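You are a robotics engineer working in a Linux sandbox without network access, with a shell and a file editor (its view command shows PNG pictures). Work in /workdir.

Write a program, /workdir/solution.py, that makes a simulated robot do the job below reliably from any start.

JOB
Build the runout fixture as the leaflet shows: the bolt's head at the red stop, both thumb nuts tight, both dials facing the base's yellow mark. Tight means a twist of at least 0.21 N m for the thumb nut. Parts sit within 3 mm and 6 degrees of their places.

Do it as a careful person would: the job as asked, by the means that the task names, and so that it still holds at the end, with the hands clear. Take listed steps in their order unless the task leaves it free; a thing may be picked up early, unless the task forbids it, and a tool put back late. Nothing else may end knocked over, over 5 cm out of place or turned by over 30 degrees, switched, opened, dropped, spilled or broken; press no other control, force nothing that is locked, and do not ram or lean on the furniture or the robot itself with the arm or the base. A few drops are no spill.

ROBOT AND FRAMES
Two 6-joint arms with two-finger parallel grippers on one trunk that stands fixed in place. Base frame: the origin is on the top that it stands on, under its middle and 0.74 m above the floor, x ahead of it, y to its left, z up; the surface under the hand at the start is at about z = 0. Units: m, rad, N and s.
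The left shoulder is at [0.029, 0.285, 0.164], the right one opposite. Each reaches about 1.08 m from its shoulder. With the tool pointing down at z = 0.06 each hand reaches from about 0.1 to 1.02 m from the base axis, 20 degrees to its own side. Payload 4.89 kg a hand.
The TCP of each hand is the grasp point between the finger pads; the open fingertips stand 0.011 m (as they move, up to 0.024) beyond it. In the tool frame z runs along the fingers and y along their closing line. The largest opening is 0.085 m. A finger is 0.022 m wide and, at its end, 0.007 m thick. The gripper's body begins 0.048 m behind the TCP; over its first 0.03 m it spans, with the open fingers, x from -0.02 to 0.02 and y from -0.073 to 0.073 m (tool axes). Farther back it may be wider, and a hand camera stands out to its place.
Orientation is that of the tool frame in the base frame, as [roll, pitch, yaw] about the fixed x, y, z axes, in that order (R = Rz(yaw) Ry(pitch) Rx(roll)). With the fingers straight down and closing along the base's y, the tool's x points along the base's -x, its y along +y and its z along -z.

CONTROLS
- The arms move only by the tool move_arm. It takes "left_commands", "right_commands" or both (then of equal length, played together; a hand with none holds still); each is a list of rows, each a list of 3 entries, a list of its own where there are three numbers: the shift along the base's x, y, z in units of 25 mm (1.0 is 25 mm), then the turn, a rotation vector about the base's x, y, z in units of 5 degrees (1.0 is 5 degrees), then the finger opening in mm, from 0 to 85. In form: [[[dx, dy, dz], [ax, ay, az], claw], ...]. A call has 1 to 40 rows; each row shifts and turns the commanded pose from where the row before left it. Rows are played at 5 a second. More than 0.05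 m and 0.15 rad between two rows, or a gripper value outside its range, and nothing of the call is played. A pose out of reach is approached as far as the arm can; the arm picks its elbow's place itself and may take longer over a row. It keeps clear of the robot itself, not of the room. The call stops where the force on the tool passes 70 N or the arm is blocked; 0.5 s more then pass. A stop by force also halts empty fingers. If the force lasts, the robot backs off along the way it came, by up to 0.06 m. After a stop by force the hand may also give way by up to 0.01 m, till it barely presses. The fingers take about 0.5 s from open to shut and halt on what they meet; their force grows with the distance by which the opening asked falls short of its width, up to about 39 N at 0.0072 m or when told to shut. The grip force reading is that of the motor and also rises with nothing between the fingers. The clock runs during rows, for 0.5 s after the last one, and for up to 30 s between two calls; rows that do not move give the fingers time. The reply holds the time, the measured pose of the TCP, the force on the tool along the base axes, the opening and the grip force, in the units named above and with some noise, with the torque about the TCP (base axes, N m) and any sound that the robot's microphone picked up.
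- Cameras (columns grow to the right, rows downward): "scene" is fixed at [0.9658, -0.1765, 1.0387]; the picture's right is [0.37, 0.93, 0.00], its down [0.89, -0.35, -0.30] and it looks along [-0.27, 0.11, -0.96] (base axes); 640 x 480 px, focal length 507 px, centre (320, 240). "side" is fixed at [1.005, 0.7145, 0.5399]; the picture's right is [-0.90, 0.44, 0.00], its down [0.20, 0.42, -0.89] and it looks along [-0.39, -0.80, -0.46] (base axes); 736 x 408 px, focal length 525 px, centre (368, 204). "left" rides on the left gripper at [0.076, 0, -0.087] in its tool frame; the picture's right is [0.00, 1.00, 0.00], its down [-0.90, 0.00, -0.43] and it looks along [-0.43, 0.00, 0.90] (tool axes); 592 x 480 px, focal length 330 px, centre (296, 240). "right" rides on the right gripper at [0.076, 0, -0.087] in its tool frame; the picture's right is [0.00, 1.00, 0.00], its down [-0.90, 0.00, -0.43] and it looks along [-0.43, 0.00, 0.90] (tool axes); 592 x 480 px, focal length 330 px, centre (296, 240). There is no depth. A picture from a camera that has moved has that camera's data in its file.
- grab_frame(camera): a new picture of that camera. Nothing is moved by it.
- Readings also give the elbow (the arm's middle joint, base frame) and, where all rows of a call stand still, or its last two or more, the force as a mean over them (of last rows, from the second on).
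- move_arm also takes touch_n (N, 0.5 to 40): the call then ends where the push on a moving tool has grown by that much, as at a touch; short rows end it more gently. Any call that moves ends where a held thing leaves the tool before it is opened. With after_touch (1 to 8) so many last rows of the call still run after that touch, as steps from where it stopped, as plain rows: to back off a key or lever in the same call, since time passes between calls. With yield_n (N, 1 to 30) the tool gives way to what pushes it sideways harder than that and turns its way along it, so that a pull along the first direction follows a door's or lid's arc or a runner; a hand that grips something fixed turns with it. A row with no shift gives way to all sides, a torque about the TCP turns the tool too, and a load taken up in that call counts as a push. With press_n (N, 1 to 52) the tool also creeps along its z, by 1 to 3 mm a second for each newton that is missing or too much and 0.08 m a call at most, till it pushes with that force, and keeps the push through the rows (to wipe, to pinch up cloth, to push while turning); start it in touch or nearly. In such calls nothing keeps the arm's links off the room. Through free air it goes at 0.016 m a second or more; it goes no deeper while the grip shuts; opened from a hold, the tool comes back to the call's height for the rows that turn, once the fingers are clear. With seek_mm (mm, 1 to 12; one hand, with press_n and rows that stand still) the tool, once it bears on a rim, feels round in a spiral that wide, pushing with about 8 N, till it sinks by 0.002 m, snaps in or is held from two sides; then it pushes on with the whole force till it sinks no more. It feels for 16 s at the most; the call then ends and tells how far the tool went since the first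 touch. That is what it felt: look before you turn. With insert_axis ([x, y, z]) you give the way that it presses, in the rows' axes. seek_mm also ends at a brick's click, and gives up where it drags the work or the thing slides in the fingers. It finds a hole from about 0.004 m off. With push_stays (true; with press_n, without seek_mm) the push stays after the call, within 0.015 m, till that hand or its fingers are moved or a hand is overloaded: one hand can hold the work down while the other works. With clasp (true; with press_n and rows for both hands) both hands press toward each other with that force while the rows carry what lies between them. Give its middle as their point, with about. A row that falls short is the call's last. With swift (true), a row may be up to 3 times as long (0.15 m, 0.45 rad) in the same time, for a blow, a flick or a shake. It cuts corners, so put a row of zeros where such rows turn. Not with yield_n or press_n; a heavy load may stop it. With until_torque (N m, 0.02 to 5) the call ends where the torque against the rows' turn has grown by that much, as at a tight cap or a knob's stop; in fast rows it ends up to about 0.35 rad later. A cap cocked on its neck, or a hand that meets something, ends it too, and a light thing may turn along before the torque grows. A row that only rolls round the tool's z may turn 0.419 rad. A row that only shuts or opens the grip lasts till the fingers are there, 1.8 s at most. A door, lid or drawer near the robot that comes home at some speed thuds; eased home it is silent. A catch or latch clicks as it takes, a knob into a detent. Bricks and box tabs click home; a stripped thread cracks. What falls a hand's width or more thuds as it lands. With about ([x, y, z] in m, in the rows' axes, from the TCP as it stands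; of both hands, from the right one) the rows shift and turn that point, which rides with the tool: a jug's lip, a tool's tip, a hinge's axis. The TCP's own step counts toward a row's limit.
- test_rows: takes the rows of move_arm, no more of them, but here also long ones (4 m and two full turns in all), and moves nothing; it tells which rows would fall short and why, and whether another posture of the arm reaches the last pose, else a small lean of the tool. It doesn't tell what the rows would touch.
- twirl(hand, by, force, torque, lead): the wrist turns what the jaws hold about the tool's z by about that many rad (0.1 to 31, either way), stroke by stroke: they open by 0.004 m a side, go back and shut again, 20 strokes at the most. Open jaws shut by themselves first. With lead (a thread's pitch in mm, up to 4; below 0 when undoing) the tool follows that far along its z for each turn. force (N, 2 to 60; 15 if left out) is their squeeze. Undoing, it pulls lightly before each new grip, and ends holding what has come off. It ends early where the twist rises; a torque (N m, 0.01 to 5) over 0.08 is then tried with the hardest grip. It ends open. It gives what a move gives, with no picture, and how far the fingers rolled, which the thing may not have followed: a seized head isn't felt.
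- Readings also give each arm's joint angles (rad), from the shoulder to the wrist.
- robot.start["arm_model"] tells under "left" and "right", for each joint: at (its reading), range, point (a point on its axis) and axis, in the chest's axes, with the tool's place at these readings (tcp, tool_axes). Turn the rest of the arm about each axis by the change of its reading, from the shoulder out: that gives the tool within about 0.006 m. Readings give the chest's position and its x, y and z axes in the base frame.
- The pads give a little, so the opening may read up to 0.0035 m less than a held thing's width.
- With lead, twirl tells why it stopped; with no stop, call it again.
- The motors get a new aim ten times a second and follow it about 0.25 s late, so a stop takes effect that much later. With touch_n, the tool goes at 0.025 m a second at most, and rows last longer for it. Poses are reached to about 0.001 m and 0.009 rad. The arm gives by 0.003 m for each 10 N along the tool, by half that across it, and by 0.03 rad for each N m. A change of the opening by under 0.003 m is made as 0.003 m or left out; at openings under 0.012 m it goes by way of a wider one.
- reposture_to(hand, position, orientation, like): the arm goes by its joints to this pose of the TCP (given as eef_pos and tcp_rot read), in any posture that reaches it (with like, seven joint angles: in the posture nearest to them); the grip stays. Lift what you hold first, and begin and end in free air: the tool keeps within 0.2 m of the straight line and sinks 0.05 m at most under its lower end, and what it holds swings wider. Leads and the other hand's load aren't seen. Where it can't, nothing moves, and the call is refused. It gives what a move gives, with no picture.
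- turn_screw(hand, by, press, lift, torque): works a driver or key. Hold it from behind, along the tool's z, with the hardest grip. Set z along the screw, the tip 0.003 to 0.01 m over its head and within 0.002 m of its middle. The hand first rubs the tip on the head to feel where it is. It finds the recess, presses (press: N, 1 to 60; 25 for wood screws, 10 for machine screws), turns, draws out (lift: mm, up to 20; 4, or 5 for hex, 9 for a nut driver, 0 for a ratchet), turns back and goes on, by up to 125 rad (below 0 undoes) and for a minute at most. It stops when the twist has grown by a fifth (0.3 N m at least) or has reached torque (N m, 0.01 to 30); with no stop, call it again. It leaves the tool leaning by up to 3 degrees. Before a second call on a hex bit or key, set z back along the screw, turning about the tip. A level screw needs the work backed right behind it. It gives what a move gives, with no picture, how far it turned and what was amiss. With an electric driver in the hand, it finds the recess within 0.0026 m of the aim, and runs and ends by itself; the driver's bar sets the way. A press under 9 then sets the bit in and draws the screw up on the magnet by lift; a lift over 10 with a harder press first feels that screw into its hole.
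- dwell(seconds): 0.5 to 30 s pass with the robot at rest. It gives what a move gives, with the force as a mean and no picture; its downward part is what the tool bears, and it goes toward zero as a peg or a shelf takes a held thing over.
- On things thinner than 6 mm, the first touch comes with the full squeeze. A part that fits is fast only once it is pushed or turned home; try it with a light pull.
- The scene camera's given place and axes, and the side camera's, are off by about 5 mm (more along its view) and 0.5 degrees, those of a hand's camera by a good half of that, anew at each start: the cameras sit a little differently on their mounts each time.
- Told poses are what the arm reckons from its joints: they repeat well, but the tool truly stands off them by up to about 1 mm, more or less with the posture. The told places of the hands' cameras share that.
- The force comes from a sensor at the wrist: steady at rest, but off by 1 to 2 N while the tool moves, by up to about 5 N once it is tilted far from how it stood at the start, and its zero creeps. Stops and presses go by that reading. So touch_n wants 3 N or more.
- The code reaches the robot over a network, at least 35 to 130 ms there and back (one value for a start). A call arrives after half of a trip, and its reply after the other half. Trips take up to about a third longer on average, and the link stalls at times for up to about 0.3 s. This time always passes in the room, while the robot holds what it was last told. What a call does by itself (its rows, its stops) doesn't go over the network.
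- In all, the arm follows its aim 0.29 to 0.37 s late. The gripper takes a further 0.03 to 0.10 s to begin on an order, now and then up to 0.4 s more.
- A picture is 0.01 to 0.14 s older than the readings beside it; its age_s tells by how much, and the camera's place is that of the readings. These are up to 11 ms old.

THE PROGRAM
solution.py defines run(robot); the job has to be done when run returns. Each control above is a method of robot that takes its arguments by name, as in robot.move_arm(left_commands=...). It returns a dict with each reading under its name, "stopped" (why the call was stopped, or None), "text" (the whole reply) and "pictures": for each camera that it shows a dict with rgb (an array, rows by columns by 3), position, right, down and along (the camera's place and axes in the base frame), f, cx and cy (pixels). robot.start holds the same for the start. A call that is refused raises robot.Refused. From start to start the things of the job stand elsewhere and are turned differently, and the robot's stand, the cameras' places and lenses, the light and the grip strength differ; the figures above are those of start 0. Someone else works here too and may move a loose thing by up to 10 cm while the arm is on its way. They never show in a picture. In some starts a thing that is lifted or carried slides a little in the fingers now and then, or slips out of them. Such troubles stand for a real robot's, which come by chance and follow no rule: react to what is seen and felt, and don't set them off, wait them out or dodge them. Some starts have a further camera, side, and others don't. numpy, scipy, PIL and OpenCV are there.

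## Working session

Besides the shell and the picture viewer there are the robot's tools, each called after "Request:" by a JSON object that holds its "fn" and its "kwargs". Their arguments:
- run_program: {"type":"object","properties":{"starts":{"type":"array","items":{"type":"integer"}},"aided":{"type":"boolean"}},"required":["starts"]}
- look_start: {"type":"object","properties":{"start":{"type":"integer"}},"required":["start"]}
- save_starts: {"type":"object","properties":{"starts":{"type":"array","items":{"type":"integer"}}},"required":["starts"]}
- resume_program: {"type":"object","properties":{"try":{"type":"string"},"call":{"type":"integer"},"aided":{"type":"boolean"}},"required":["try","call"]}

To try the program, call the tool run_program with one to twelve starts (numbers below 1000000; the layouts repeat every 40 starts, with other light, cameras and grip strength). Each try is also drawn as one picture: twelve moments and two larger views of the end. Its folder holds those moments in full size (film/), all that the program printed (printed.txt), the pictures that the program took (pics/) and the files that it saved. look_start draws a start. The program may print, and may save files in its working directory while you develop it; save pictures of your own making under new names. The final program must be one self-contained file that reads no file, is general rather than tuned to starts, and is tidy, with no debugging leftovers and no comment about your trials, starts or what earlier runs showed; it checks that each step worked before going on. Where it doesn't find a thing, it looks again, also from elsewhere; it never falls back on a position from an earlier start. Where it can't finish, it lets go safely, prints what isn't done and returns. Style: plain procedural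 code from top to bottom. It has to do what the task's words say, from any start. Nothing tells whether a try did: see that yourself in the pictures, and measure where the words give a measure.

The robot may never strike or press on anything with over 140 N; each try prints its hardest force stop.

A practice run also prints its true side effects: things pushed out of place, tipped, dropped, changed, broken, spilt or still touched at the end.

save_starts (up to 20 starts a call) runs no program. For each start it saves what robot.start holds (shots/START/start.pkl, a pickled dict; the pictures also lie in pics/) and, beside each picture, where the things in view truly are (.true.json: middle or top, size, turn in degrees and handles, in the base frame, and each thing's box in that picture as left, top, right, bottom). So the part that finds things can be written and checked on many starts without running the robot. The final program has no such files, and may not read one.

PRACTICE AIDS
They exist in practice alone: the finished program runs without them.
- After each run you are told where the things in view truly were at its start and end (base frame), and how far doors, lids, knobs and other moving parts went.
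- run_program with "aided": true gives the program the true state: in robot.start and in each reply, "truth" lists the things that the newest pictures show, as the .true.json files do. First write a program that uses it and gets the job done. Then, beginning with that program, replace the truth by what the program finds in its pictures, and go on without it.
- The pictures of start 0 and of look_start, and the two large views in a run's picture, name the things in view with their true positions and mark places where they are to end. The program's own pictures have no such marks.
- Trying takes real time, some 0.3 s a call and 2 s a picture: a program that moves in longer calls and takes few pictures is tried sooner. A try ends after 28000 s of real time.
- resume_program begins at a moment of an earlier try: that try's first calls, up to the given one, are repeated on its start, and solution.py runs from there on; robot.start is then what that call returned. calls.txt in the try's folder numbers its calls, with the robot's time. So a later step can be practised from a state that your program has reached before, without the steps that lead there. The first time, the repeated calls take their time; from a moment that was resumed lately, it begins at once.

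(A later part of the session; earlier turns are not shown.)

```bash
cd /workdir && cat src/a_head.py src/b_geom.py src/c_parts.py
```

```text
"""Builds the runout fixture: dowels, risers, vee blocks, stop, bolt, columns, bridge, washers, thumb nuts, dials.

Every part is a small solid model. The hand cameras find a part by fitting its edges in several pictures, a height map
of the bench decides how it can be gripped and carried, and every step is checked by feel and by sight.
Lengths are in metres, except in the tables of shapes, which are in millimetres.
"""
from functools import lru_cache
from types import SimpleNamespace as Record

import cv2
import numpy as np
from scipy.spatial import cKDTree
from scipy.spatial.transform import Rotation

MM = 0.001
EYE = np.eye(4)
X, Y, Z = np.eye(3)


class Trouble(Exception):
    """A step did not work and may be tried again."""


class Stuck(Exception):
    """The job cannot be finished."""


# ---------------------------------------------------------------- frames and solids

def frame(at=(0, 0, 0), turn=(0, 0, 0)):
    """A 4x4 pose from a position and a rotation vector."""
    pose = np.eye(4)
    pose[:3, :3] = Rotation.from_rotvec(turn).as_matrix()
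    pose[:3, 3] = at
    return pose


def shift(x, y, z):
    """A shift in millimetres."""
    return frame(np.array([x, y, z]) * MM)


def spin(axis, degrees):
    return frame(turn=np.radians(degrees) * np.asarray(axis, float))


def moved(pose, by=(0, 0, 0), turn=(0, 0, 0)):
    """The pose turned about its own origin and shifted, both along the outer axes."""
    result = frame(pose[:3, 3] + by, turn)
    result[:3, :3] = result[:3, :3] @ pose[:3, :3]
    return result


def gap(start, end):
    """The shift and the rotation vector that lead from one pose to another."""
    return end[:3, 3] - start[:3, 3], Rotation.from_matrix(end[:3, :3] @ start[:3, :3].T).as_rotvec()


def apply(pose, points):
    return points @ pose[:3, :3].T + pose[:3, 3]


def inverse(pose):
    return np.linalg.inv(pose)


def norm(vectors):
    return np.linalg.norm(vectors, axis=-1)


def unit(vectors):
    return vectors / (norm(vectors)[..., None] + 1e-12)


def degrees_between(a, b):
    return np.degrees(np.arccos(np.clip(unit(a) @ unit(b), -1, 1)))


def steps(low, high, most):
    return np.linspace(low, high, int(np.ceil((high - low) / most)) + 1)


def lattice(*axes):
    return np.stack(np.meshgrid(*axes, indexing="ij"), -1).reshape(-1, len(axes))


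def rectangle(length, width, x=0, y=0):
    return np.array([[1, -1], [1, 1], [-1, 1], [-1, -1]]) * [length / 2, width / 2] + [x, y]


def circle(diameter, x=0, y=0, sides=24):
    angle = np.arange(sides) * 2 * np.pi / sides
    return np.c_[np.cos(angle), np.sin(angle)] * diameter * 0.502 + [x, y]


def edge_samples(a, b, one, other, smooth, pitch):
    """Points along an edge; each row holds place, direction, the two face normals and whether it is rounded."""
    count = max(1, round(norm(b - a) / pitch))
    points = a + (np.arange(count)[:, None] + 0.5) / count * (b - a)
    return np.c_[points * MM, np.tile(np.r_[unit(b - a), one, other, smooth], (count, 1))]


def placed_edges(edges, place):
    turned = edges[:, 3:12].reshape(-1, 3) @ place[:3, :3].T
    return np.c_[apply(place, edges[:, :3]), turned.reshape(-1, 9), edges[:, 12]]


def prism(outline, low, high, place=EYE, pitch=2.5, skin=1.5):
    """A convex solid: an anticlockwise outline drawn along z. With many sides it counts as round."""
    outline = np.asarray(outline, float)
    foot, top = (np.c_[outline, np.full(len(outline), z)] for z in (low, high))
    sides = unit(np.cross(np.roll(foot, -1, 0) - foot, Z))
    edges, points = [], []
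    for i, side in enumerate(sides):
        j = (i + 1) % len(sides)
        edges += [edge_samples(foot[i], foot[j], side, -Z, 0, pitch), edge_samples(top[i], top[j], side, Z, 0, pitch),
                  edge_samples(foot[j], top[j], side, sides[j], len(sides) > 8, pitch)]
        length = norm(foot[j] - foot[i])
        wall = lattice(steps(0, length, skin), steps(0, high - low, skin))
        points.append(foot[i] + wall[:, :1] / length * (foot[j] - foot[i]) + wall[:, 1:] * Z)
    offsets = (sides * foot).sum(1)
    cap = lattice(*(steps(a, b, skin) for a, b in zip(outline.min(0), outline.max(0))), [low, high])
    points.append(cap[(cap @ sides.T <= offsets + 1e-6).all(1)])
    normals = np.vstack([sides, Z, -Z]) @ place[:3, :3].T
    return Record(normals=normals, offsets=np.r_[offsets, high, -low] * MM + normals @ place[:3, 3],
                  edges=placed_edges(np.vstack(edges), place), skin=apply(place, np.vstack(points) * MM),
                  corners=apply(place, np.vstack([foot, top]) * MM))


def block(xs, ys, zs, **options):
    return prism(rectangle(abs(xs[1] - xs[0]), abs(ys[1] - ys[0]), np.mean(xs), np.mean(ys)), *sorted(zs), **options)


def mark(outline, z, facing=1, place=EYE, pitch=2.5):
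    """The rim of a hole or a label on a flat face."""
    points = np.c_[outline, np.full(len(outline), z)]
    edges = [edge_samples(a, b, facing * Z, facing * Z, 0, pitch) for a, b in zip(points, np.roll(points, -1, 0))]
    return placed_edges(np.vstack(edges), place)


def depth_in(solid, points):
    return (solid.offsets - points @ solid.normals.T).min(-1)


def shape(solids, marks=()):
    """Solids joined into one model, without the edges that lie in the joints."""
    edges = list(marks)
    for solid in solids:
        own = solid.edges
        keep = np.ones(len(own), bool)
        for other in solids:
            if other is not solid:
                for side in (-1, 1):
                    keep &= depth_in(other, own[:, :3] + side * 0.2 * MM * unit(own[:, 6:9] - own[:, 9:12])) < 0
        edges.append(own[keep])
    skin = np.vstack([solid.skin for solid in solids])
    return Record(solids=solids, edges=np.vstack(edges), skin=skin, radius=norm(skin).max(),
                  corners=np.vstack([solid.corners for solid in solids]))


def screened(points, eye, solids):
    """Which of the points are hidden from the eye by one of the solids."""
    hidden = np.zeros(len(points), bool)
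    for solid in solids:
        near = solid.offsets - 0.25 * MM - points @ solid.normals.T
        far = solid.offsets - 0.25 * MM - solid.normals @ eye
        crossing = near / (near - far + 1e-12)
        enter = np.where(near < 0, np.where(far < 0, 2, crossing), 0).max(1)
        leave = np.where(far < 0, crossing, 1).min(1)
        hidden |= enter < leave
    return hidden


# ---------------------------------------------------------------- the kit

ALONG_X = spin(Y, 90) @ spin(Z, 90)
ALONG_Y = spin(X, -90)
MAT_TOP, BASE_TOP = 10, 30


def rod(diameter, low, high, x=0, y=0, place=EYE, **options):
    return prism(circle(diameter, x, y, 24 if diameter > 15 else 16), low, high, place, **options)


def holes(diameter, places, z, facing=1):
    return [mark(circle(diameter, x, y, 24 if diameter > 15 else 16), z, facing) for x, y in places]


def through_holes(diameter, places, half):
    return holes(diameter, places, half) + holes(diameter, places, -half, -1)


def ring(outer, inner, height):
    return shape([rod(outer, 0, height)], holes(inner, [(0, 0)], height))


PAIR = [(0, -20), (0, 20)]
BASE = shape([block((-45, 45), (-155, 155), (MAT_TOP, BASE_TOP))],
             holes(13.4, [(20, 62), (-20, 62), (20, -62), (-20, -62), (0, -100)], BASE_TOP)
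             + [mark(rectangle(21.6, 21.6, 0, y), BASE_TOP) for y in (-130, 130)])
DOWEL = shape([rod(12, -15.7, 15.7), rod(9.6, -17, 17)])
RISER = shape([block((-15, 15), (-32, 32), (-6, 6))], through_holes(13.7, PAIR, 6))
VEE = shape([prism([(0, -14), (32, -14), (32, 14), (14.5, 14), (0, -0.5)], -15, 15, ALONG_X),
             prism([(0, -14), (0, -0.5), (-14.5, 14), (-32, 14), (-32, -14)], -15, 15, ALONG_X)],
            holes(13.7, PAIR, -14, -1))
VEE.edges = VEE.edges[(abs(VEE.edges[:, 3]) < 0.9) | (abs(VEE.edges[:, 1]) > MM)]
VEE.edges[(abs(VEE.edges[:, 3]) > 0.9) & (abs(VEE.edges[:, 1]) < 20 * MM), 12] = 1
STOP = shape([rod(14, -20, 31.2), rod(12.4, -32, 32)])
BOLT = shape([rod(15.7, -75, 83.3, place=ALONG_Y), rod(12, 83.3, 85, place=ALONG_Y), rod(22, -85, -84.2, place=ALONG_Y),
              prism(circle(27.4, sides=6), -84.2, -75.6, ALONG_Y)])
COLUMN = shape([block((-10, 10), (-10, 10), (-55, 27)), rod(10, 27, 53.5), rod(8.4, 53.5, 55)])
BRIDGE = shape([block((-15, 15), (-145, 145), (-6, 6))],
               through_holes(11, [(0, -130), (0, 130)], 6) + through_holes(8.7, [(0, -33), (0, 33)], 6))
WASHER = shape([rod(26, -2, 2)], through_holes(11, [(0, 0)], 2))
NUT = shape([rod(28, -3, 8), rod(18, -8, -3)], through_holes(11.5, [(0, 0)], 8))
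DIAL = shape([rod(*step, place=ALONG_X) for step in ((49.7, -9, -8), (51.8, -8, 6), (53.8, 6, 8.8), (47.3, 8.8, 10.6))]
             + [rod(7, 25.5, 35), rod(11.6, -31, -25.5), rod(8, -48.7, -31), rod(4, -67, -48.7)])
STEM = Record(solids=DIAL.solids, radius=DIAL.radius, edges=DIAL.edges[norm(DIAL.edges[:, 1:3]) > 27.5 * MM])
POST = ring(22, 9, 40)
LEAN = spin(Y, -30)
LEAFLET = shape([block((-3, 0), (-213, 213), (0, 306), place=LEAN), block((-187, -5), (-213, 213), (0, 3), skin=3)]
                + [prism([(-5, 0), (-125, 208), (-180, 0)], y - 2, y + 2, spin(X, 90), skin=3) for y in (-130, 130)],
                [mark(rectangle(404, height, 0, 141), 0, 1, LEAN @ ALONG_X) for height in (266, 89)])
LEAFLET.edges = LEAFLET.edges[apply(inverse(LEAN), LEAFLET.edges[:, :3])[:, 0] > -MM]

# The mat and its holders, in the bench frame: the base's middle at table height, x toward its yellow mark.
MAT = (-73, 213), (-358, 358)
RINGS = [(x, -195) for x in (-5, 55, 115, 175)]
POSTS = [(-15, 225), (-15, 315)]
SOCKETS = [(100, 197), (170, 197)]
PEGS = [(100, 265), (170, 265)]
HOLDERS = ([(shape([block(*MAT, (0, MAT_TOP))]), EYE), (BASE, EYE)]
           + [(ring(22, 14, 10), shift(x, y, MAT_TOP)) for x, y in RINGS + [(-35, -262)]]
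           + [(POST, shift(x, y, MAT_TOP)) for x, y in POSTS]
           + [(shape([block((-16, 16), (-16, 16), (0, 14))]), shift(x, y, MAT_TOP)) for x, y in SOCKETS]
           + [(shape([rod(18, 0, 8), rod(9, 8, 12)]), shift(x, y, MAT_TOP)) for x, y in PEGS]
           + [(shape([block((-22, 22), (-6, 6), (0, 14))]), shift(105, y, MAT_TOP)) for y in (-87, 87)]
           + [(shape([block((-15, 15), (-6, 6), (0, 15))]), shift(175, y, MAT_TOP)) for y in (-48, 48)])


def hold(place, width, across, up, cost=0):
    """A place for the pads: they close along the place's y and should cover the patch in its x and z."""
    return Record(place=place, width=width, cost=cost, patch=apply(place, lattice(steps(*across, 2), [0], steps(*up, 1)) * MM))


def kind(model, count, sure, rests, fold, flips, holds, homes=()):
    """sure: the least score of a true fit. rests: the model's axes that point up when it lies still. fold: how many
    turns about z look alike (24: round). flips: whether it is the same upside down. homes: its places in holders."""
    turns = [spin(Z, 360 * k / fold) for k in range(fold)]
    return Record(model=model, count=count, sure=sure, rests=rests, round=fold == 24, turns=turns, holds=holds,
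                  homes=homes, alike=turns + [spin(Y, 180) @ turn for turn in turns if flips])


CROSS = spin(Z, 90)
KINDS = {
    "bridge": kind(BRIDGE, 1, 0.4, [Z], 2, True, [hold(CROSS, 30, (-11, 11), (-5, 6))], [shift(105, 0, 24)]),
    "bolt": kind(BOLT, 1, 0.3, [Z], 1, True, [hold(CROSS, 16, (-11, 11), (-6, 6))], [shift(175, 0, 26)]),
    "column": kind(COLUMN, 2, 0.3, [Z, X], 4, False, [hold(EYE, 20, (-10, 10), (3, 27))],
                   [shift(x, y, 65) for x, y in SOCKETS]),
    "stop": kind(STOP, 1, 0.35, [Z, X], 24, False, [hold(EYE, 14, (0, 0), (12, 32)), hold(ALONG_Y, 64, (-4, 4), (-4, 4), 2)],
                 [shift(-35, -262, 42)]),
    "washer": kind(WASHER, 2, 0.38, [Z], 24, True, [hold(EYE, 26, (0, 0), (-3.5, 2))], [shift(x, y, 20) for x, y in PEGS]),
    "dial": kind(DIAL, 2, 0.3, [X, -X], 1, False, [hold(shift(0.9, 0, 0) @ CROSS, 19, (-11, 11), (-4, 24), -1), hold(EYE, 8, (-5, 5), (-50, -36), 4)]
                 + [hold(spin(X, turn), 54, (-9, 9), (-2, 2), (turn / 50) ** 2) for turn in range(-45, 46, 15)],
                 [shift(x, y, 81) @ spin(Z, yaw) for x, y in POSTS for yaw in range(0, 180, 15)]),
    "riser": kind(RISER, 2, 0.4, [Z, X], 2, True, [hold(CROSS, 30, (-11, 11), (-3.5, 6)), hold(EYE, 64, (-11, 11), (-3.5, 6)),
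                                                   hold(shift(0, 21, 0) @ CROSS, 30, (-11, 11), (-3.5, 6), 3)]),
    "vee": kind(VEE, 2, 0.33, [Z, X, -Z, Y], 2, False, [hold(CROSS, 30, (-11, 11), (-10, 0)), hold(EYE, 64, (-11, 11), (-6, 12)),
                                                        hold(shift(0, 21, 0) @ CROSS, 30, (-10, 10), (-6, 12), 3)]),
    "nut": kind(NUT, 2, 0.36, [Z, X, -Z], 24, False, [hold(EYE, 28, (0, 0), (-3, 8))]),
    "dowel": kind(DOWEL, 4, 0.27, [Z, X], 24, True, [hold(EYE, 12, (0, 0), (1, 16)), hold(ALONG_Y, 34, (-4, 4), (-4, 4), 2)],
                  [shift(x, y, 27) for x, y in RINGS]),
}
PERCHES = {"dial": [unit(Y + 0.45 * Z)]}  # further axes that may point up
LOOK_ALIKE = {"vee": [spin(Y, turn) for turn in (-20, 20, 90, 180, 270)],
              "nut": [spin(Y, 180), spin(Y, 180) @ shift(0, 0, -5)],
              "column": [shift(0, 0, z) @ spin(Y, turn) for z in (-28, 0, 28) for turn in (0, 180)]
              + [shift(0, 0, -55) @ spin(axis, 9) @ shift(0, 0, 55) for axis in (X, Y, -X, -Y)],
              "dial": [spin(X, turn) for turn in range(6, 360, 6)] + [spin(a, turn) for a in (Y, Z) for turn in (-12, 12)]}

# The leaflet's steps in their order, each with the pose in which the part is to end.
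STEPS = ([("dowel", shift(x, y, 35)) for y in (-62, 62) for x in (-20, 20)]
         + [("riser", shift(0, y, 36) @ CROSS) for y in (-62, 62)]
         + [("vee", shift(0, y, 56) @ CROSS) for y in (-62, 62)]
         + [("stop", shift(0, -100, 50)), ("bolt", shift(0, -7.7, 67))]
         + [("column", shift(0, y, 73)) for y in (-130, 130)]
         + [("bridge", shift(0, 0, 106))]
         + [("washer", shift(0, y, 114)) for y in (-130, 130)]
         + [("nut", shift(0, y, 124)) for y in (-130, 130)]
         + [("dial", shift(0, y, 143)) for y in (-33, 33)])
```

```bash
cd /workdir && cat src/d_see.py src/e_find.py
```

```text
# ---------------------------------------------------------------- fitting models to pictures

SLOPE = np.float32(1 / 4096)  # the unit in which colour slopes are stored


def sharpened(image):
    """The image, sharpened if its clearest edges are soft."""
    fine, coarse = (cv2.dilate(np.hypot(cv2.Sobel(grey, -1, 1, 0), cv2.Sobel(grey, -1, 0, 1)), None)
                    for grey in (image.mean(2), cv2.GaussianBlur(image.mean(2), (0, 0), 1.5)))
    sharpness = np.median((fine / (coarse + 1))[coarse >= np.percentile(coarse, 98)])
    return image + float(np.clip(1.8 * (2.2 - sharpness), 0, 1.2)) * (image - cv2.GaussianBlur(image, (0, 0), 1.2))


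def make_view(picture, pose, blinds=()):
    """A picture with its camera pose, its colour slopes and the solids of the hand that block the sight."""
    image = cv2.GaussianBlur(sharpened(picture["rgb"].astype(np.float32)), (0, 0), 0.6)
    level = cv2.GaussianBlur(image.mean(2), (0, 0), 4)[..., None] + 25
    view = Record(rgb=picture["rgb"], pose=pose, f=picture["f"], centre=np.array([picture["cx"], picture["cy"]]) - 0.5,
                  slopes=[np.int16(np.rint(cv2.Sobel(image, -1, *order) / (8 * SLOPE * level))) for order in ((1, 0), (0, 1))],
                  open=np.zeros(image.shape[:2], np.uint8))
    view.open[4:-4, 4:-4] = 1
    for outline in blinds:
        cv2.fillConvexPoly(view.open, cv2.convexHull(np.int32(view.f * outline + view.centre)), 0)
    return view


def project(view, points):
    local = (points - view.pose[:3, 3]) @ view.pose[:3, :3]
    return view.f * local[..., :2] / np.maximum(local[..., 2:], 0.01) + view.centre


def pixel_values(image, pixels):
    column, row = np.moveaxis(np.rint(pixels).astype(int), -1, 0)
    return image[np.clip(row, 0, image.shape[0] - 1), np.clip(column, 0, image.shape[1] - 1)]


def visible_edges(view, model, pose, others=()):
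    """The model's edge points that the camera can see, in the outer frame."""
    eye = apply(inverse(pose), view.pose[:3, 3])
    edges = model.edges
    ray = unit(eye - edges[:, :3])
    one, other = (ray * edges[:, 6:9]).sum(1), (ray * edges[:, 9:12]).sum(1)
    edges = edges[np.where(edges[:, 12] > 0, one * other < 0, np.maximum(one, other) > 0.05)]
    edges = placed_edges(edges[~screened(edges[:, :3], eye, model.solids)], pose)
    edges = edges[pixel_values(view.open, project(view, edges[:, :3])) > 0]
    for thing in others:
        back = inverse(thing.pose)
        edges = edges[~screened(apply(back, edges[:, :3]), apply(back, view.pose[:3, 3]), thing.model.solids)]
    return edges


def match_edges(view, edges, reach):
    """For each edge point: how its pixel moves across the edge per metre, how far off the nearest picture edge is,
    and how clear that is (0 to 1)."""
    points = edges[:, :3]
    pixels = project(view, points)
    along = unit(project(view, points + 0.1 * MM * edges[:, 3:6]) - pixels)
    across = along[:, ::-1] * [1, -1]
    offsets = np.arange(-np.ceil(4 * reach) - 1, np.ceil(4 * reach) + 2) / 2
    probes = (pixels[:, None] + offsets[:, None] * across[:, None]).astype(np.float32)
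    right, down = (cv2.remap(slope, probes, None, cv2.INTER_CUBIC) * SLOPE for slope in view.slopes)
    strength = (norm(right * across[:, None, :1] + down * across[:, None, 1:])
                - 0.8 * norm(right * along[:, None, :1] + down * along[:, None, 1:]))
    middle = np.maximum(strength[:, 1:-1], 0)
    peaks = (middle >= strength[:, :-2]) & (middle > strength[:, 2:])
    worth = peaks * middle / (middle + 0.08) * np.exp(-0.5 * (offsets[1:-1] / reach) ** 2)
    best = worth.argmax(1)
    a, b, c = (strength[np.arange(len(best)), best + k] for k in range(3))
    miss = offsets[best + 1] + 0.5 * np.clip(0.5 * (a - c) / (a - 2 * b + c - 1e-9), -1, 1)
    depth = (points - view.pose[:3, 3]) @ view.pose[:3, 2]
    pull = np.c_[view.f * across, -(across * (pixels - view.centre)).sum(1)] / depth[:, None]
    return pull @ view.pose[:3, :3].T, miss, worth.max(1)


def robust_step(rows, misses, worth, reach, stiffness):
    """The least-squares step that explains the misses, with far-off matches counting little."""
    step = np.zeros(rows.shape[1])
    for _ in range(4):
        weighted = rows.T * worth / (1 + (2 * (misses - rows @ step) / reach) ** 2)
        step = np.linalg.solve(weighted @ rows + np.diag(stiffness), weighted @ misses)
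    return step


def fit(model, pose, views, others=(), reaches=(4, 3, 2, 1.5, 1, 1), freedom=np.eye(6)):
    """Moves the model onto the pictures' edges, along the given mixtures of shift and turn.
    Returns the pose and a score from 0 to 1."""
    score = 0
    for reach in reaches:
        matches = []
        for view in views:
            edges = visible_edges(view, model, pose, others)
            if len(edges):
                pull, miss, worth = match_edges(view, edges, reach)
                matches.append(np.c_[pull, np.cross(edges[:, :3] - pose[:3, 3], pull), miss, worth])
        if not matches:
            return pose, 0
        matches = np.vstack(matches)
        stiffness = freedom ** 2 @ np.repeat([1, model.radius ** 2], 3) / (1.5 * MM) ** 2
        step = robust_step(matches[:, :6] @ freedom.T, matches[:, 6], matches[:, 7], reach, stiffness) @ freedom
        pose = moved(pose, step[:3], step[3:])
        score = matches[:, 7].sum() / (len(matches) + 10)
    return pose, score


def snapshot(view, model, pose, others):
    """A model made of the edges that this picture shows clearly, just where it shows them."""
    edges = visible_edges(view, model, pose, others)
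    if len(edges):
        pull, miss, worth = match_edges(view, edges, 2)
        edges[:, :3] += pull * (miss / (pull ** 2).sum(1))[:, None]
        edges[:, 6:] = np.r_[-view.pose[:3, 2], -view.pose[:3, 2], 0]
        edges = edges[worth > 0.25]
    return Record(edges=placed_edges(edges, inverse(pose)), solids=[], radius=model.radius)


def calibrate(views, tools, mount, base):
    """Fits the camera's place on the hand and the base's place, given the tool poses of views of the base."""
    for reach in (10, 8, 6, 4, 3, 2, 1.5, 1, 1):
        matches = []
        for view, tool in zip(views, tools):
            view.pose = tool @ mount
            edges = visible_edges(view, BASE, base)
            edges = edges[edges[:, 2] > base[2, 3] + (BASE_TOP - 0.5) * MM]
            pull, miss, worth = match_edges(view, edges, reach)
            camera = [-part @ tool[:3, :3] for part in (pull, np.cross(edges[:, :3] - view.pose[:3, 3], pull))]
            matches.append(np.c_[np.hstack(camera), pull, np.cross(edges[:, :3] - base[:3, 3], pull)[:, 2], miss, worth])
        matches = np.vstack(matches)
        step = robust_step(matches[:, :10], matches[:, 10], matches[:, 11], reach, np.full(10, 1e3))
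        mount, base = moved(mount, step[:3], step[3:6]), moved(base, step[6:9], step[9] * Z)
    return mount, base, matches[:, 11].mean()


# ---------------------------------------------------------------- searching for models

CELL = 2.5 * MM
BINS = 8


def unexplained(view, known):
    """The pixels that lie neither on the edges of the known things nor on the leaflet or a cloth."""
    explained = 1 - view.open
    for other in known:
        points = other.model.skin if other.name == "cloth" else visible_edges(view, other.model, other.pose)[:, :3]
        column, row = np.clip(np.rint(project(view, points)).astype(int), 0, np.array(explained.shape[::-1]) - 1).T
        explained[row, column] = 1
        if other.name == "leaflet":
            cv2.fillConvexPoly(explained, cv2.convexHull(np.int32(project(view, apply(other.pose, LEAFLET.corners)))), 1)
    return cv2.dilate(explained, np.ones((5, 5), np.uint8)) == 0


def edge_pixels(view, known):
    """Rays through the picture's unexplained edge points, rays through points a little farther along those edges,
    and their clearness."""
    right, down = (slope * SLOPE for slope in view.slopes)
    xx, xy, yy = (cv2.GaussianBlur((a * b).sum(2), (0, 0), 0.7) for a, b in ((right, right), (right, down), (down, down)))
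    strength = np.hypot(xx - yy, 2 * xy) ** 0.5
    row, column = np.nonzero((strength > 0.025) & unexplained(view, known))
    angle = np.arctan2(2 * xy[row, column], (xx - yy)[row, column]) / 2
    pixels, across, strength_here = np.c_[column, row], np.c_[np.cos(angle), np.sin(angle)], strength[row, column]
    ridge = strength_here >= np.maximum(pixel_values(strength, pixels + across), pixel_values(strength, pixels - across))
    rays = [np.c_[(p[ridge] - view.centre) / view.f, np.ones(ridge.sum())] @ view.pose[:3, :3].T
            for p in (pixels, pixels + across[:, ::-1] * [1, -1])]
    return rays[0], rays[1], (strength_here / (strength_here + 0.08))[ridge]


def direction_bin(vectors):
    return np.arctan2(vectors[:, 1], vectors[:, 0]) / np.pi * BINS


def edge_volume(views, low, high, top, known=()):
    """For each height, direction and place: how well the pictures agree on a level edge there (0 to 255)."""
    size = np.ceil((high - low) / CELL).astype(int)
    cells = lattice(*map(np.arange, size)) * CELL + low
    rays = [edge_pixels(view, known) for view in views]
    volume = np.zeros((int(top / CELL) + 1, BINS, *size), np.uint8)
    for layer in range(len(volume)):
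        total, seen = np.zeros((*size, BINS), np.float32), np.full(len(cells), 0.5, np.float32)
        for view, (first, second, worth) in zip(views, rays):
            eye = view.pose[:3, 3]
            here, ahead = (eye[:2] + (layer * CELL - eye[2]) * ray[:, :2] / ray[:, 2:] for ray in (first, second))
            index = np.rint((here - low) / CELL).astype(int)
            inside = ((index >= 0) & (index < size)).all(1) & (first[:, 2] < 0)
            direction = np.floor(direction_bin(ahead - here)[inside]).astype(int)
            votes = np.zeros_like(total)
            for turn in (0, 1):
                np.maximum.at(votes, (*index[inside].T, (direction + turn) % BINS), worth[inside])
            total += votes + cv2.dilate(votes, np.ones((3, 3), np.uint8))
            seen += pixel_values(view.open, project(view, np.c_[cells, np.full(len(cells), layer * CELL)]))
        volume[layer] = np.moveaxis(total * 127 / seen.reshape(*size, 1), 2, 0)
    return volume


def template(model, pose):
    """The volume's cells, from the model's middle, where its edges show from above."""
    edges = placed_edges(model.edges, pose)
    one, other = edges[:, 8], edges[:, 11]
    edges = edges[np.where(edges[:, 12] > 0, one * other < 0, np.maximum(one, other) > 0.3) & (abs(edges[:, 5]) < 0.75)]
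    back = inverse(pose)
    edges = edges[~screened(apply(back, edges[:, :3]), apply(back, Z), model.solids)]
    edges = edges[::len(edges) // 60 + 1]
    return np.rint([edges[:, 2] / CELL, direction_bin(edges[:, 3:5]), *edges[:, :2].T / CELL]).astype(int)


def search(model, attitudes, volume, low, count):
    """The best places for the model in any of the attitudes (poses that fix its turn and height)."""
    rim = int(model.radius / CELL) + 2
    size = volume.shape[2:]
    windows = np.lib.stride_tricks.sliding_window_view(np.pad(volume, [(0, 0), (0, 0), (rim, rim), (rim, rim)]), size, (2, 3))
    best, choice = np.zeros(size, np.float32), np.zeros(size, int)
    for number, attitude in enumerate(attitudes):
        layer, direction, x, y = template(model, attitude)
        keep = layer < len(volume)
        score = windows[layer[keep], direction[keep] % BINS, x[keep] + rim, y[keep] + rim].sum(0, np.uint16)
        score = score * np.float32(1 / (keep.sum() + 4))
        choice[score > best] = number
        np.maximum(best, score, out=best)
    peaks = np.argwhere(best == cv2.dilate(best, np.ones((5, 5), np.uint8)))
    peaks = peaks[np.argsort(-best[tuple(peaks.T)])[:count]]
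    return [moved(attitudes[choice[tuple(peak)]], np.r_[low + peak * CELL, 0]) for peak in peaks]


# ---------------------------------------------------------------- telling what lies where

FLAT = np.eye(6)[[0, 1, 5]]
UNDER_MAT = block(*MAT, (-100, MAT_TOP), pitch=999, skin=999)
NUDGES = [nudge for axis in (X, Y, Z, -X, -Y, -Z) for nudge in (frame(3 * MM * axis), spin(axis, 8), spin(axis, 24))]
TABLE_LOW, TABLE_HIGH = np.array([-0.26, -0.52]), np.array([0.30, 0.52])


def thing(name, model, pose, state):
    """state: fixed (not a part), loose, held, or set (in its final place)."""
    return Record(name=name, model=model, pose=pose, state=state, tight=False)


def near(things, point, reach, but=None):
    return [t for t in things if t is not but and t.state != "held" and norm(t.pose[:3, 3] - point) < reach + t.model.radius]


def views_of(views, point, most=7):
    showing = [view for view in views if pixel_values(view.open, project(view, point))]
    return sorted(showing, key=lambda view: norm(view.pose[:3, 3] - point))[:most]


def turn_between(start, end):
    axis = np.cross(start, end)
    return np.radians(degrees_between(start, end)) * (unit(axis) if norm(axis) > 1e-6 else Y)


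def resting(model, pose, floor):
    """The pose moved up or down till the model's lowest point is at the floor's height."""
    return moved(pose, (floor * MM - apply(pose, model.corners)[:, 2].min()) * Z)


def attitudes(sort, rest, tilts, floors):
    """The ways in which a part can lie on floors of these heights with that axis up, level or leaning."""
    poses = []
    for tilt in tilts if sort.model.radius < 0.08 else (0,):
        ways = 1 if not tilt else 2 if sort.round else round(0.4 * tilt)
        for way in range(ways):
            lean = spin(Y, tilt) @ spin(Z, 360 * way / ways) @ frame(turn=turn_between(rest, Z))
            step = 360 if sort.round and lean[2, 2] ** 2 > 0.99 else min(15, 0.4 / sort.model.radius)
            poses += [resting(sort.model, spin(Z, yaw) @ lean, floor) for yaw in np.arange(0, 360, step) for floor in floors]
    return poses


def levelled(sort, pose):
    """The nearest pose in which the part sits in a holder or lies flat, or None."""
    for home in sort.homes:
        if norm(home[:3, 3] - pose[:3, 3]) < 4 * MM and abs(pose[2, 2]) > 0.95:
            pose = moved(pose, turn=turn_between(pose[:3, 2], np.sign(pose[2, 2]) * Z))
            return moved(pose, (home[2, 3] - pose[2, 3]) * Z)
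    ups = [pose[:3, :3] @ turn[:3, :3] @ rest for rest in sort.rests for turn in sort.alike]
    if sort.round and len(sort.rests) > 1:
        ups.append(unit(Z - pose[2, 2] * pose[:3, 2]))
    up = max(ups, key=lambda axis: axis[2])
    pose = moved(pose, turn=turn_between(up, Z))
    flat = min((resting(sort.model, pose, floor) for floor in (0, MAT_TOP, BASE_TOP)), key=lambda p: abs(p[2, 3] - pose[2, 3]))
    return flat if degrees_between(up, Z) < 20 and abs(flat[2, 3] - pose[2, 3]) < 3 * MM else None


def dial_side(pose, views):
    """Above zero where the views say that the dial's printed face is where the pose has it, below zero where not."""
    votes = 0
    disc = np.vstack([circle(diameter, sides=60) for diameter in range(4, 44, 2)]) * MM
    for view in views:
        facing = unit(view.pose[:3, 3] - pose[:3, 3]) @ pose[:3, 0]
        pixels = project(view, apply(pose, np.c_[np.full(len(disc), np.sign(facing) * 9.5 * MM), disc]))
        if abs(facing) > 0.4 and pixel_values(view.open, pixels).mean() > 0.9:
            colours = pixel_values(cv2.GaussianBlur(view.rgb, (0, 0), 0.8), pixels).astype(float)
            red = (colours[:, 0] - colours[:, 1]) / (colours.mean(1) + 25)
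            needle = np.clip((np.percentile(red, 99.5) - np.median(red)) / 0.035 - 1, -1, 2)
            votes += facing * (needle + np.clip((np.median(colours) - 170) / 100, -0.7, 0.7))
    return votes


def intrusion(name, pose, others):
    """What is taken off a part's score for reaching into the table, the mat or a holder."""
    corners = apply(pose, KINDS[name].model.corners)
    sunk = max(-corners[:, 2].min(), depth_in(UNDER_MAT, corners).max())
    return np.clip(30 * (sunk - MM) + 0.18 * (overlap(name, pose, [t for t in others if t.name == "holder"]) > 0.04), 0, 0.15)


def touches(model, pose, others):
    points = apply(pose, model.skin[::5])
    return any(depth_in(solid, apply(inverse(t.pose), points)).max() > -2.5 * MM for t in others for solid in t.model.solids)


def may_lean(model, pose, others):
    """Whether the model is at the mat's edge or touches one of the other things."""
    inland = depth_in(UNDER_MAT, apply(pose, model.skin[::5]) * [1, 1, 0] - 0.05 * Z)
    return inland.min() < 2 * MM and inland.max() > -2 * MM or touches(model, pose, others)


def best_fit(model, guesses, views, others=(), **options):
    return max((fit(model, guess, views, others, **options) for guess in guesses), key=lambda found: found[1])


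def fit_part(name, pose, views, things, thorough=False):
    """Fits a part near a guess. Poses that reach into the table, the mat or a holder count less, and a level pose is
    taken where it explains the pictures about as well as a leaning one."""
    sort, nudges = KINDS[name], NUDGES if thorough else []
    views = views_of(views, pose[:3, 3])
    others = [t for t in near(things, pose[:3, 3], sort.model.radius + 0.04) if t.model is not HOLDERS[0][0]]

    def best(guesses, **options):
        fits = [fit(sort.model, guess, views, others, **options) for guess in guesses]
        return max(((p, s - intrusion(name, p, others)) for p, s in fits), key=lambda found: found[1])

    pose, score = best([pose], reaches=(6,) * thorough + (4, 3, 2, 1.5, 1, 1))
    for _ in range(4 if thorough else 2 * (name in LOOK_ALIKE and score > sort.sure - 0.1)):
        rivals = sorted((pose @ other for other in LOOK_ALIKE.get(name, ())), key=lambda p: -fit(sort.model, p, views, (), (2,))[1])
        rival, rival_score = best(rivals[:5] + [pose @ nudge for nudge in nudges])
        if rival_score < score + 0.003:
            break
        pose, score = rival, rival_score
    if name == "dial" and dial_side(pose, views) < 0:
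        pose, score = best([pose @ spin(Z, 180) @ nudge for nudge in [EYE] + nudges])
    flat = levelled(sort, pose)
    if flat is not None:
        flat, flat_score = best([shift(*by, 0) @ flat for by in lattice(*[(-1.5, 0, 1.5) if thorough else (0,)] * 2)], freedom=FLAT)
        if flat_score > score - (0.05 if may_lean(sort.model, pose, others) else 0.12):
            pose, score = flat, max(score, flat_score)
    if sort.round and abs(pose[2, 2]) < 0.9999:
        level = unit(np.cross(Z, pose[:3, 2]))
        pose[:3, :2] = np.c_[np.cross(level, pose[:3, 2]), level]
    return pose, score


def is_started(pose, seat):
    """Whether a part at this pose is in line with a seat and in it, though perhaps not all the way."""
    by = gap(seat, pose)[0]
    return norm(by[:2]) < 3 * MM and -3 * MM < by[2] < 10.5 * MM


def is_seated(name, pose):
    """Whether a part's lower end is in one of its holders or final places."""
    ends = np.outer([bound(KINDS[name].model.corners[:, 2]) for bound in (min, max)], Z)
    foot = frame(min(apply(pose, ends), key=lambda end: end[2]))
    seats = [*KINDS[name].homes, *(goal for step, goal in STEPS if step == name)]
    return any(is_started(foot, frame(apply(seat, ends[0]))) for seat in seats)


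def overlap(name, pose, things):
    """The share of a part at this pose that would lie in the table or in known things, its own seat aside."""
    model, seated = KINDS[name].model, is_seated(name, pose)
    points = apply(pose, model.skin[::7])
    inside = points[:, 2] < -3 * MM
    for other in near(things, pose[:3, 3], model.radius):
        if other.state == "loose" or other.name == name or not seated:
            local = apply(inverse(other.pose), points)
            for solid in other.model.solids:
                inside |= depth_in(solid, local) > (-MM if solid is LEAFLET.solids[0] else 1.5 * MM)
            if other.state != "fixed" and norm(other.pose[:3, 3] - pose[:3, 3]) < 8 * MM:
                return 1
    return inside.mean()


def borrowed(name, pose, views, things):
    """How much of a part's score, beyond the usual, comes from edges that belong to known things."""
    model, worths = KINDS[name].model, [np.zeros(10)]
    for view in [] if is_seated(name, pose) else views_of(views, pose[:3, 3]):
        edges = visible_edges(view, model, pose, near(things, pose[:3, 3], model.radius + 0.04))
        if len(edges):
            worths.append(match_edges(view, edges, 1)[2] * ~pixel_values(unexplained(view, things), project(view, edges[:, :3])))
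    return max(0, np.concatenate(worths).mean() - 0.1)


def oddness(name, pose, views, things):
    """What is taken off the score of a new find that floats, reaches into known things or borrows their edges."""
    model, share = KINDS[name].model, overlap(name, pose, things)
    lowest = min(apply(pose, model.corners), key=lambda corner: corner[2])
    air = lowest[2] - MAT_TOP * MM * (depth_in(UNDER_MAT, lowest * [1, 1, 0]) > -5 * MM)
    if share > 0.25:
        return 1
    floats = air > 6 * MM and not touches(model, pose, near(things, pose[:3, 3], model.radius))
    return 0.1 * (share > 0.04) + 12 * air * floats + borrowed(name, pose, views, things)


def others_than(job, part):
    return [t for t in job.things if t is not part]


def forget(job, part, why):
    """Strikes a part off the map, so that it is looked for again, and believed less readily at the same spot."""
    job.things = others_than(job, part)
    job.doubted.append(part)
    job.searches = [(part.pose[:3, 3], 60), (None, 0.03), (part.pose[:3, 3], 15)]
    return Trouble(f"the {part.name} {why}")


def missing(job, name):
    return KINDS[name].count - sum(t.name == name for t in job.things)


def accept(job, guesses, views, surer):
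    """Adds the guesses that fit best as loose parts, while parts of their kind are missing. Returns the near misses."""
    fits = [(name, *fit_part(name, pose, views, job.things)) for name, pose in guesses if overlap(name, pose, job.things) < 0.3]
    fits = [Record(name=name, pose=pose, odd=0, doubt=KINDS[name].sure - score
                   + 0.03 * sum(t.name == name and norm(gap(t.pose, pose)[0]) < 8 * MM for t in job.doubted))
            for name, pose, score in fits]
    while fits:
        best = min(fits, key=lambda each: each.doubt + each.odd)
        if best.doubt + best.odd > -surer:
            break
        odd = oddness(best.name, best.pose, views, job.things)
        if odd <= best.odd:
            note(f"found (odd {odd:.2f})", best.name, best.pose, best.pose, KINDS[best.name].sure - best.doubt)  # dev
            job.things.append(thing(best.name, KINDS[best.name].model, best.pose, "loose"))
            fits = [each for each in fits if each is not best and missing(job, each.name)]
        best.odd = odd
    return [(each.name, each.pose) for each in fits if each.doubt < 0.03]


def refit(job, part, views, thorough=False):
    """Corrects a part's pose if the views show it clearly. Returns by how much its score is better than it must be."""
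    others = others_than(job, part)
    pose, score = fit_part(part.name, part.pose, views, others, thorough)
    note("located", part.name, pose, part.pose, score)  # dev
    if norm(gap(pose, part.pose)[0]) > 2 * MM:
        score -= borrowed(part.name, pose, views, others)
    if score > KINDS[part.name].sure:
        part.pose = pose
    return score - KINDS[part.name].sure


def identify(job, views, low=TABLE_LOW, high=TABLE_HIGH, floors=(0, MAT_TOP)):
    """Looks in the views for the parts whose place is not known: in their holders and places first, then anywhere."""
    begun = STEPS[:sum(t.state == "set" for t in job.things) + 2]
    likely, guesses = [(name, home) for name, sort in KINDS.items() for home in sort.homes] + begun, []
    for tilts, surer in ((0,), 0.08), ((0, 15, 30, 45), 0):
        accept(job, [(name, pose) for name, pose in likely if missing(job, name)], views, max(surer, 0.03))
        wanted = [name for name in KINDS if missing(job, name)]
        if wanted:
            volume = edge_volume(views, low, high, 0.06 + max(floors) * MM, [t for t in job.things if t.state != "held"])
            guesses += [(name, pose) for name in wanted for rest in KINDS[name].rests + PERCHES.get(name, [])
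                        for pose in search(KINDS[name].model, attitudes(KINDS[name], rest, tilts, floors), volume, low, 16)]
            guesses = accept(job, guesses, views, surer)


def identify_perched(job, views):
    """Looks for a dial that leans in a post or in the bridge with only its plunger in the hole."""
    for corners, floor in ([(-0.07, 0.17), (0.04, 0.37)], 33), ([(-0.06, -0.09), (0.06, 0.09)], 95):
        if missing(job, "dial"):
            low, high = np.array(corners)
            volume = edge_volume(views, low, high, (floor + 105) * MM, job.things)
            poses = search(DIAL, attitudes(KINDS["dial"], Z, (10, 20), (floor,)), volume, low, 4)
            accept(job, [("dial", pose) for pose in poses], views, 0.03)


def find_base(view):
    low, high = np.array([0.25, -0.4]), np.array([0.75, 0.4])
    volume = edge_volume([view], low, high, 0.035)
    guesses = search(BASE, [spin(Z, yaw) for yaw in range(-30, 31, 2)], volume, low, 5)
    return best_fit(BASE, guesses, [view], freedom=FLAT)


def find_leaflet(view):
    low, high = np.array([-0.32, -0.45]), np.array([-0.05, 0.45])
    guesses = search(LEAFLET, [spin(Z, yaw) for yaw in range(-20, 21)], edge_volume([view], low, high, 0.27), low, 6)
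    pose, _ = best_fit(LEAFLET, guesses, [view], freedom=FLAT)
    return best_fit(LEAFLET, [pose @ shift(0, y, 0) for y in range(-30, 31, 6)], [view], freedom=FLAT)


def tints(view):
    """The picture's colours apart from their brightness."""
    levels = np.log(cv2.GaussianBlur(view.rgb.astype(np.float32), (0, 0), 1.5) + 12)
    return levels[..., ::2] - levels[..., 1:2]


def find_cloth(views, side):
    """A model of the heap, if any, that lies on one side of the mat and is unlike both the wood and the mat in colour."""
    xs, ys, zs = steps(-0.45, 0.3, 0.006), side * steps(0.3, 0.75, 0.006), steps(0.005, 0.125, 0.01)
    points, colours = lattice(xs, ys, zs), [tints(view) for view in views]
    wood, mat = (np.median(np.concatenate([pixel_values(tint, project(view, line))[pixel_values(view.open, project(view, line)) > 0]
                                           for view, tint in zip(views, colours)]), 0)
                 for line in (lattice(steps(-0.05, 0.2, 0.01), [side * y], [0]) for y in (0.38, 0.33)))
    votes, seen = np.zeros((2, 2, len(points)))
    for view, tint in zip(views, colours):
        share = (tint - wood) @ (mat - wood) / norm(mat - wood) ** 2
        odd = norm(tint - wood - np.clip(share, -0.5, 1.05)[..., None] * (mat - wood)) > 0.12
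        pixels = project(view, points)
        seen += pixel_values(view.open, pixels)
        for tally, hue in zip(votes, (share < 1, share >= 1)):
            tally += pixel_values(view.open * cv2.morphologyEx(np.uint8(odd & hue), cv2.MORPH_CLOSE, np.ones((9, 9), np.uint8)), pixels)
    heights = np.zeros((len(xs), len(ys)), np.float32)
    for full in np.logical_and.accumulate((votes >= np.maximum(2, 0.7 * seen)).reshape(2, len(xs), len(ys), -1), 3):
        ground = np.uint8(full[..., 0])
        patches, inward = cv2.connectedComponents(ground)[1], 0.006 * cv2.distanceTransform(ground, cv2.DIST_L2, 5)
        heights += np.isin(patches, patches[inward > 0.025]) * np.minimum(0.01 * full.sum(2), 0.03 + inward)
    heights = cv2.dilate(heights.repeat(3, 0).repeat(3, 1), np.ones((5, 5), np.uint8)).ravel()
    skin = np.c_[lattice(*(np.linspace(axis[0], axis[-1], 3 * len(axis)) for axis in (xs, ys))), heights][heights > 0]
    return Record(solids=[], edges=np.zeros((0, 13)), skin=skin, radius=0)
```

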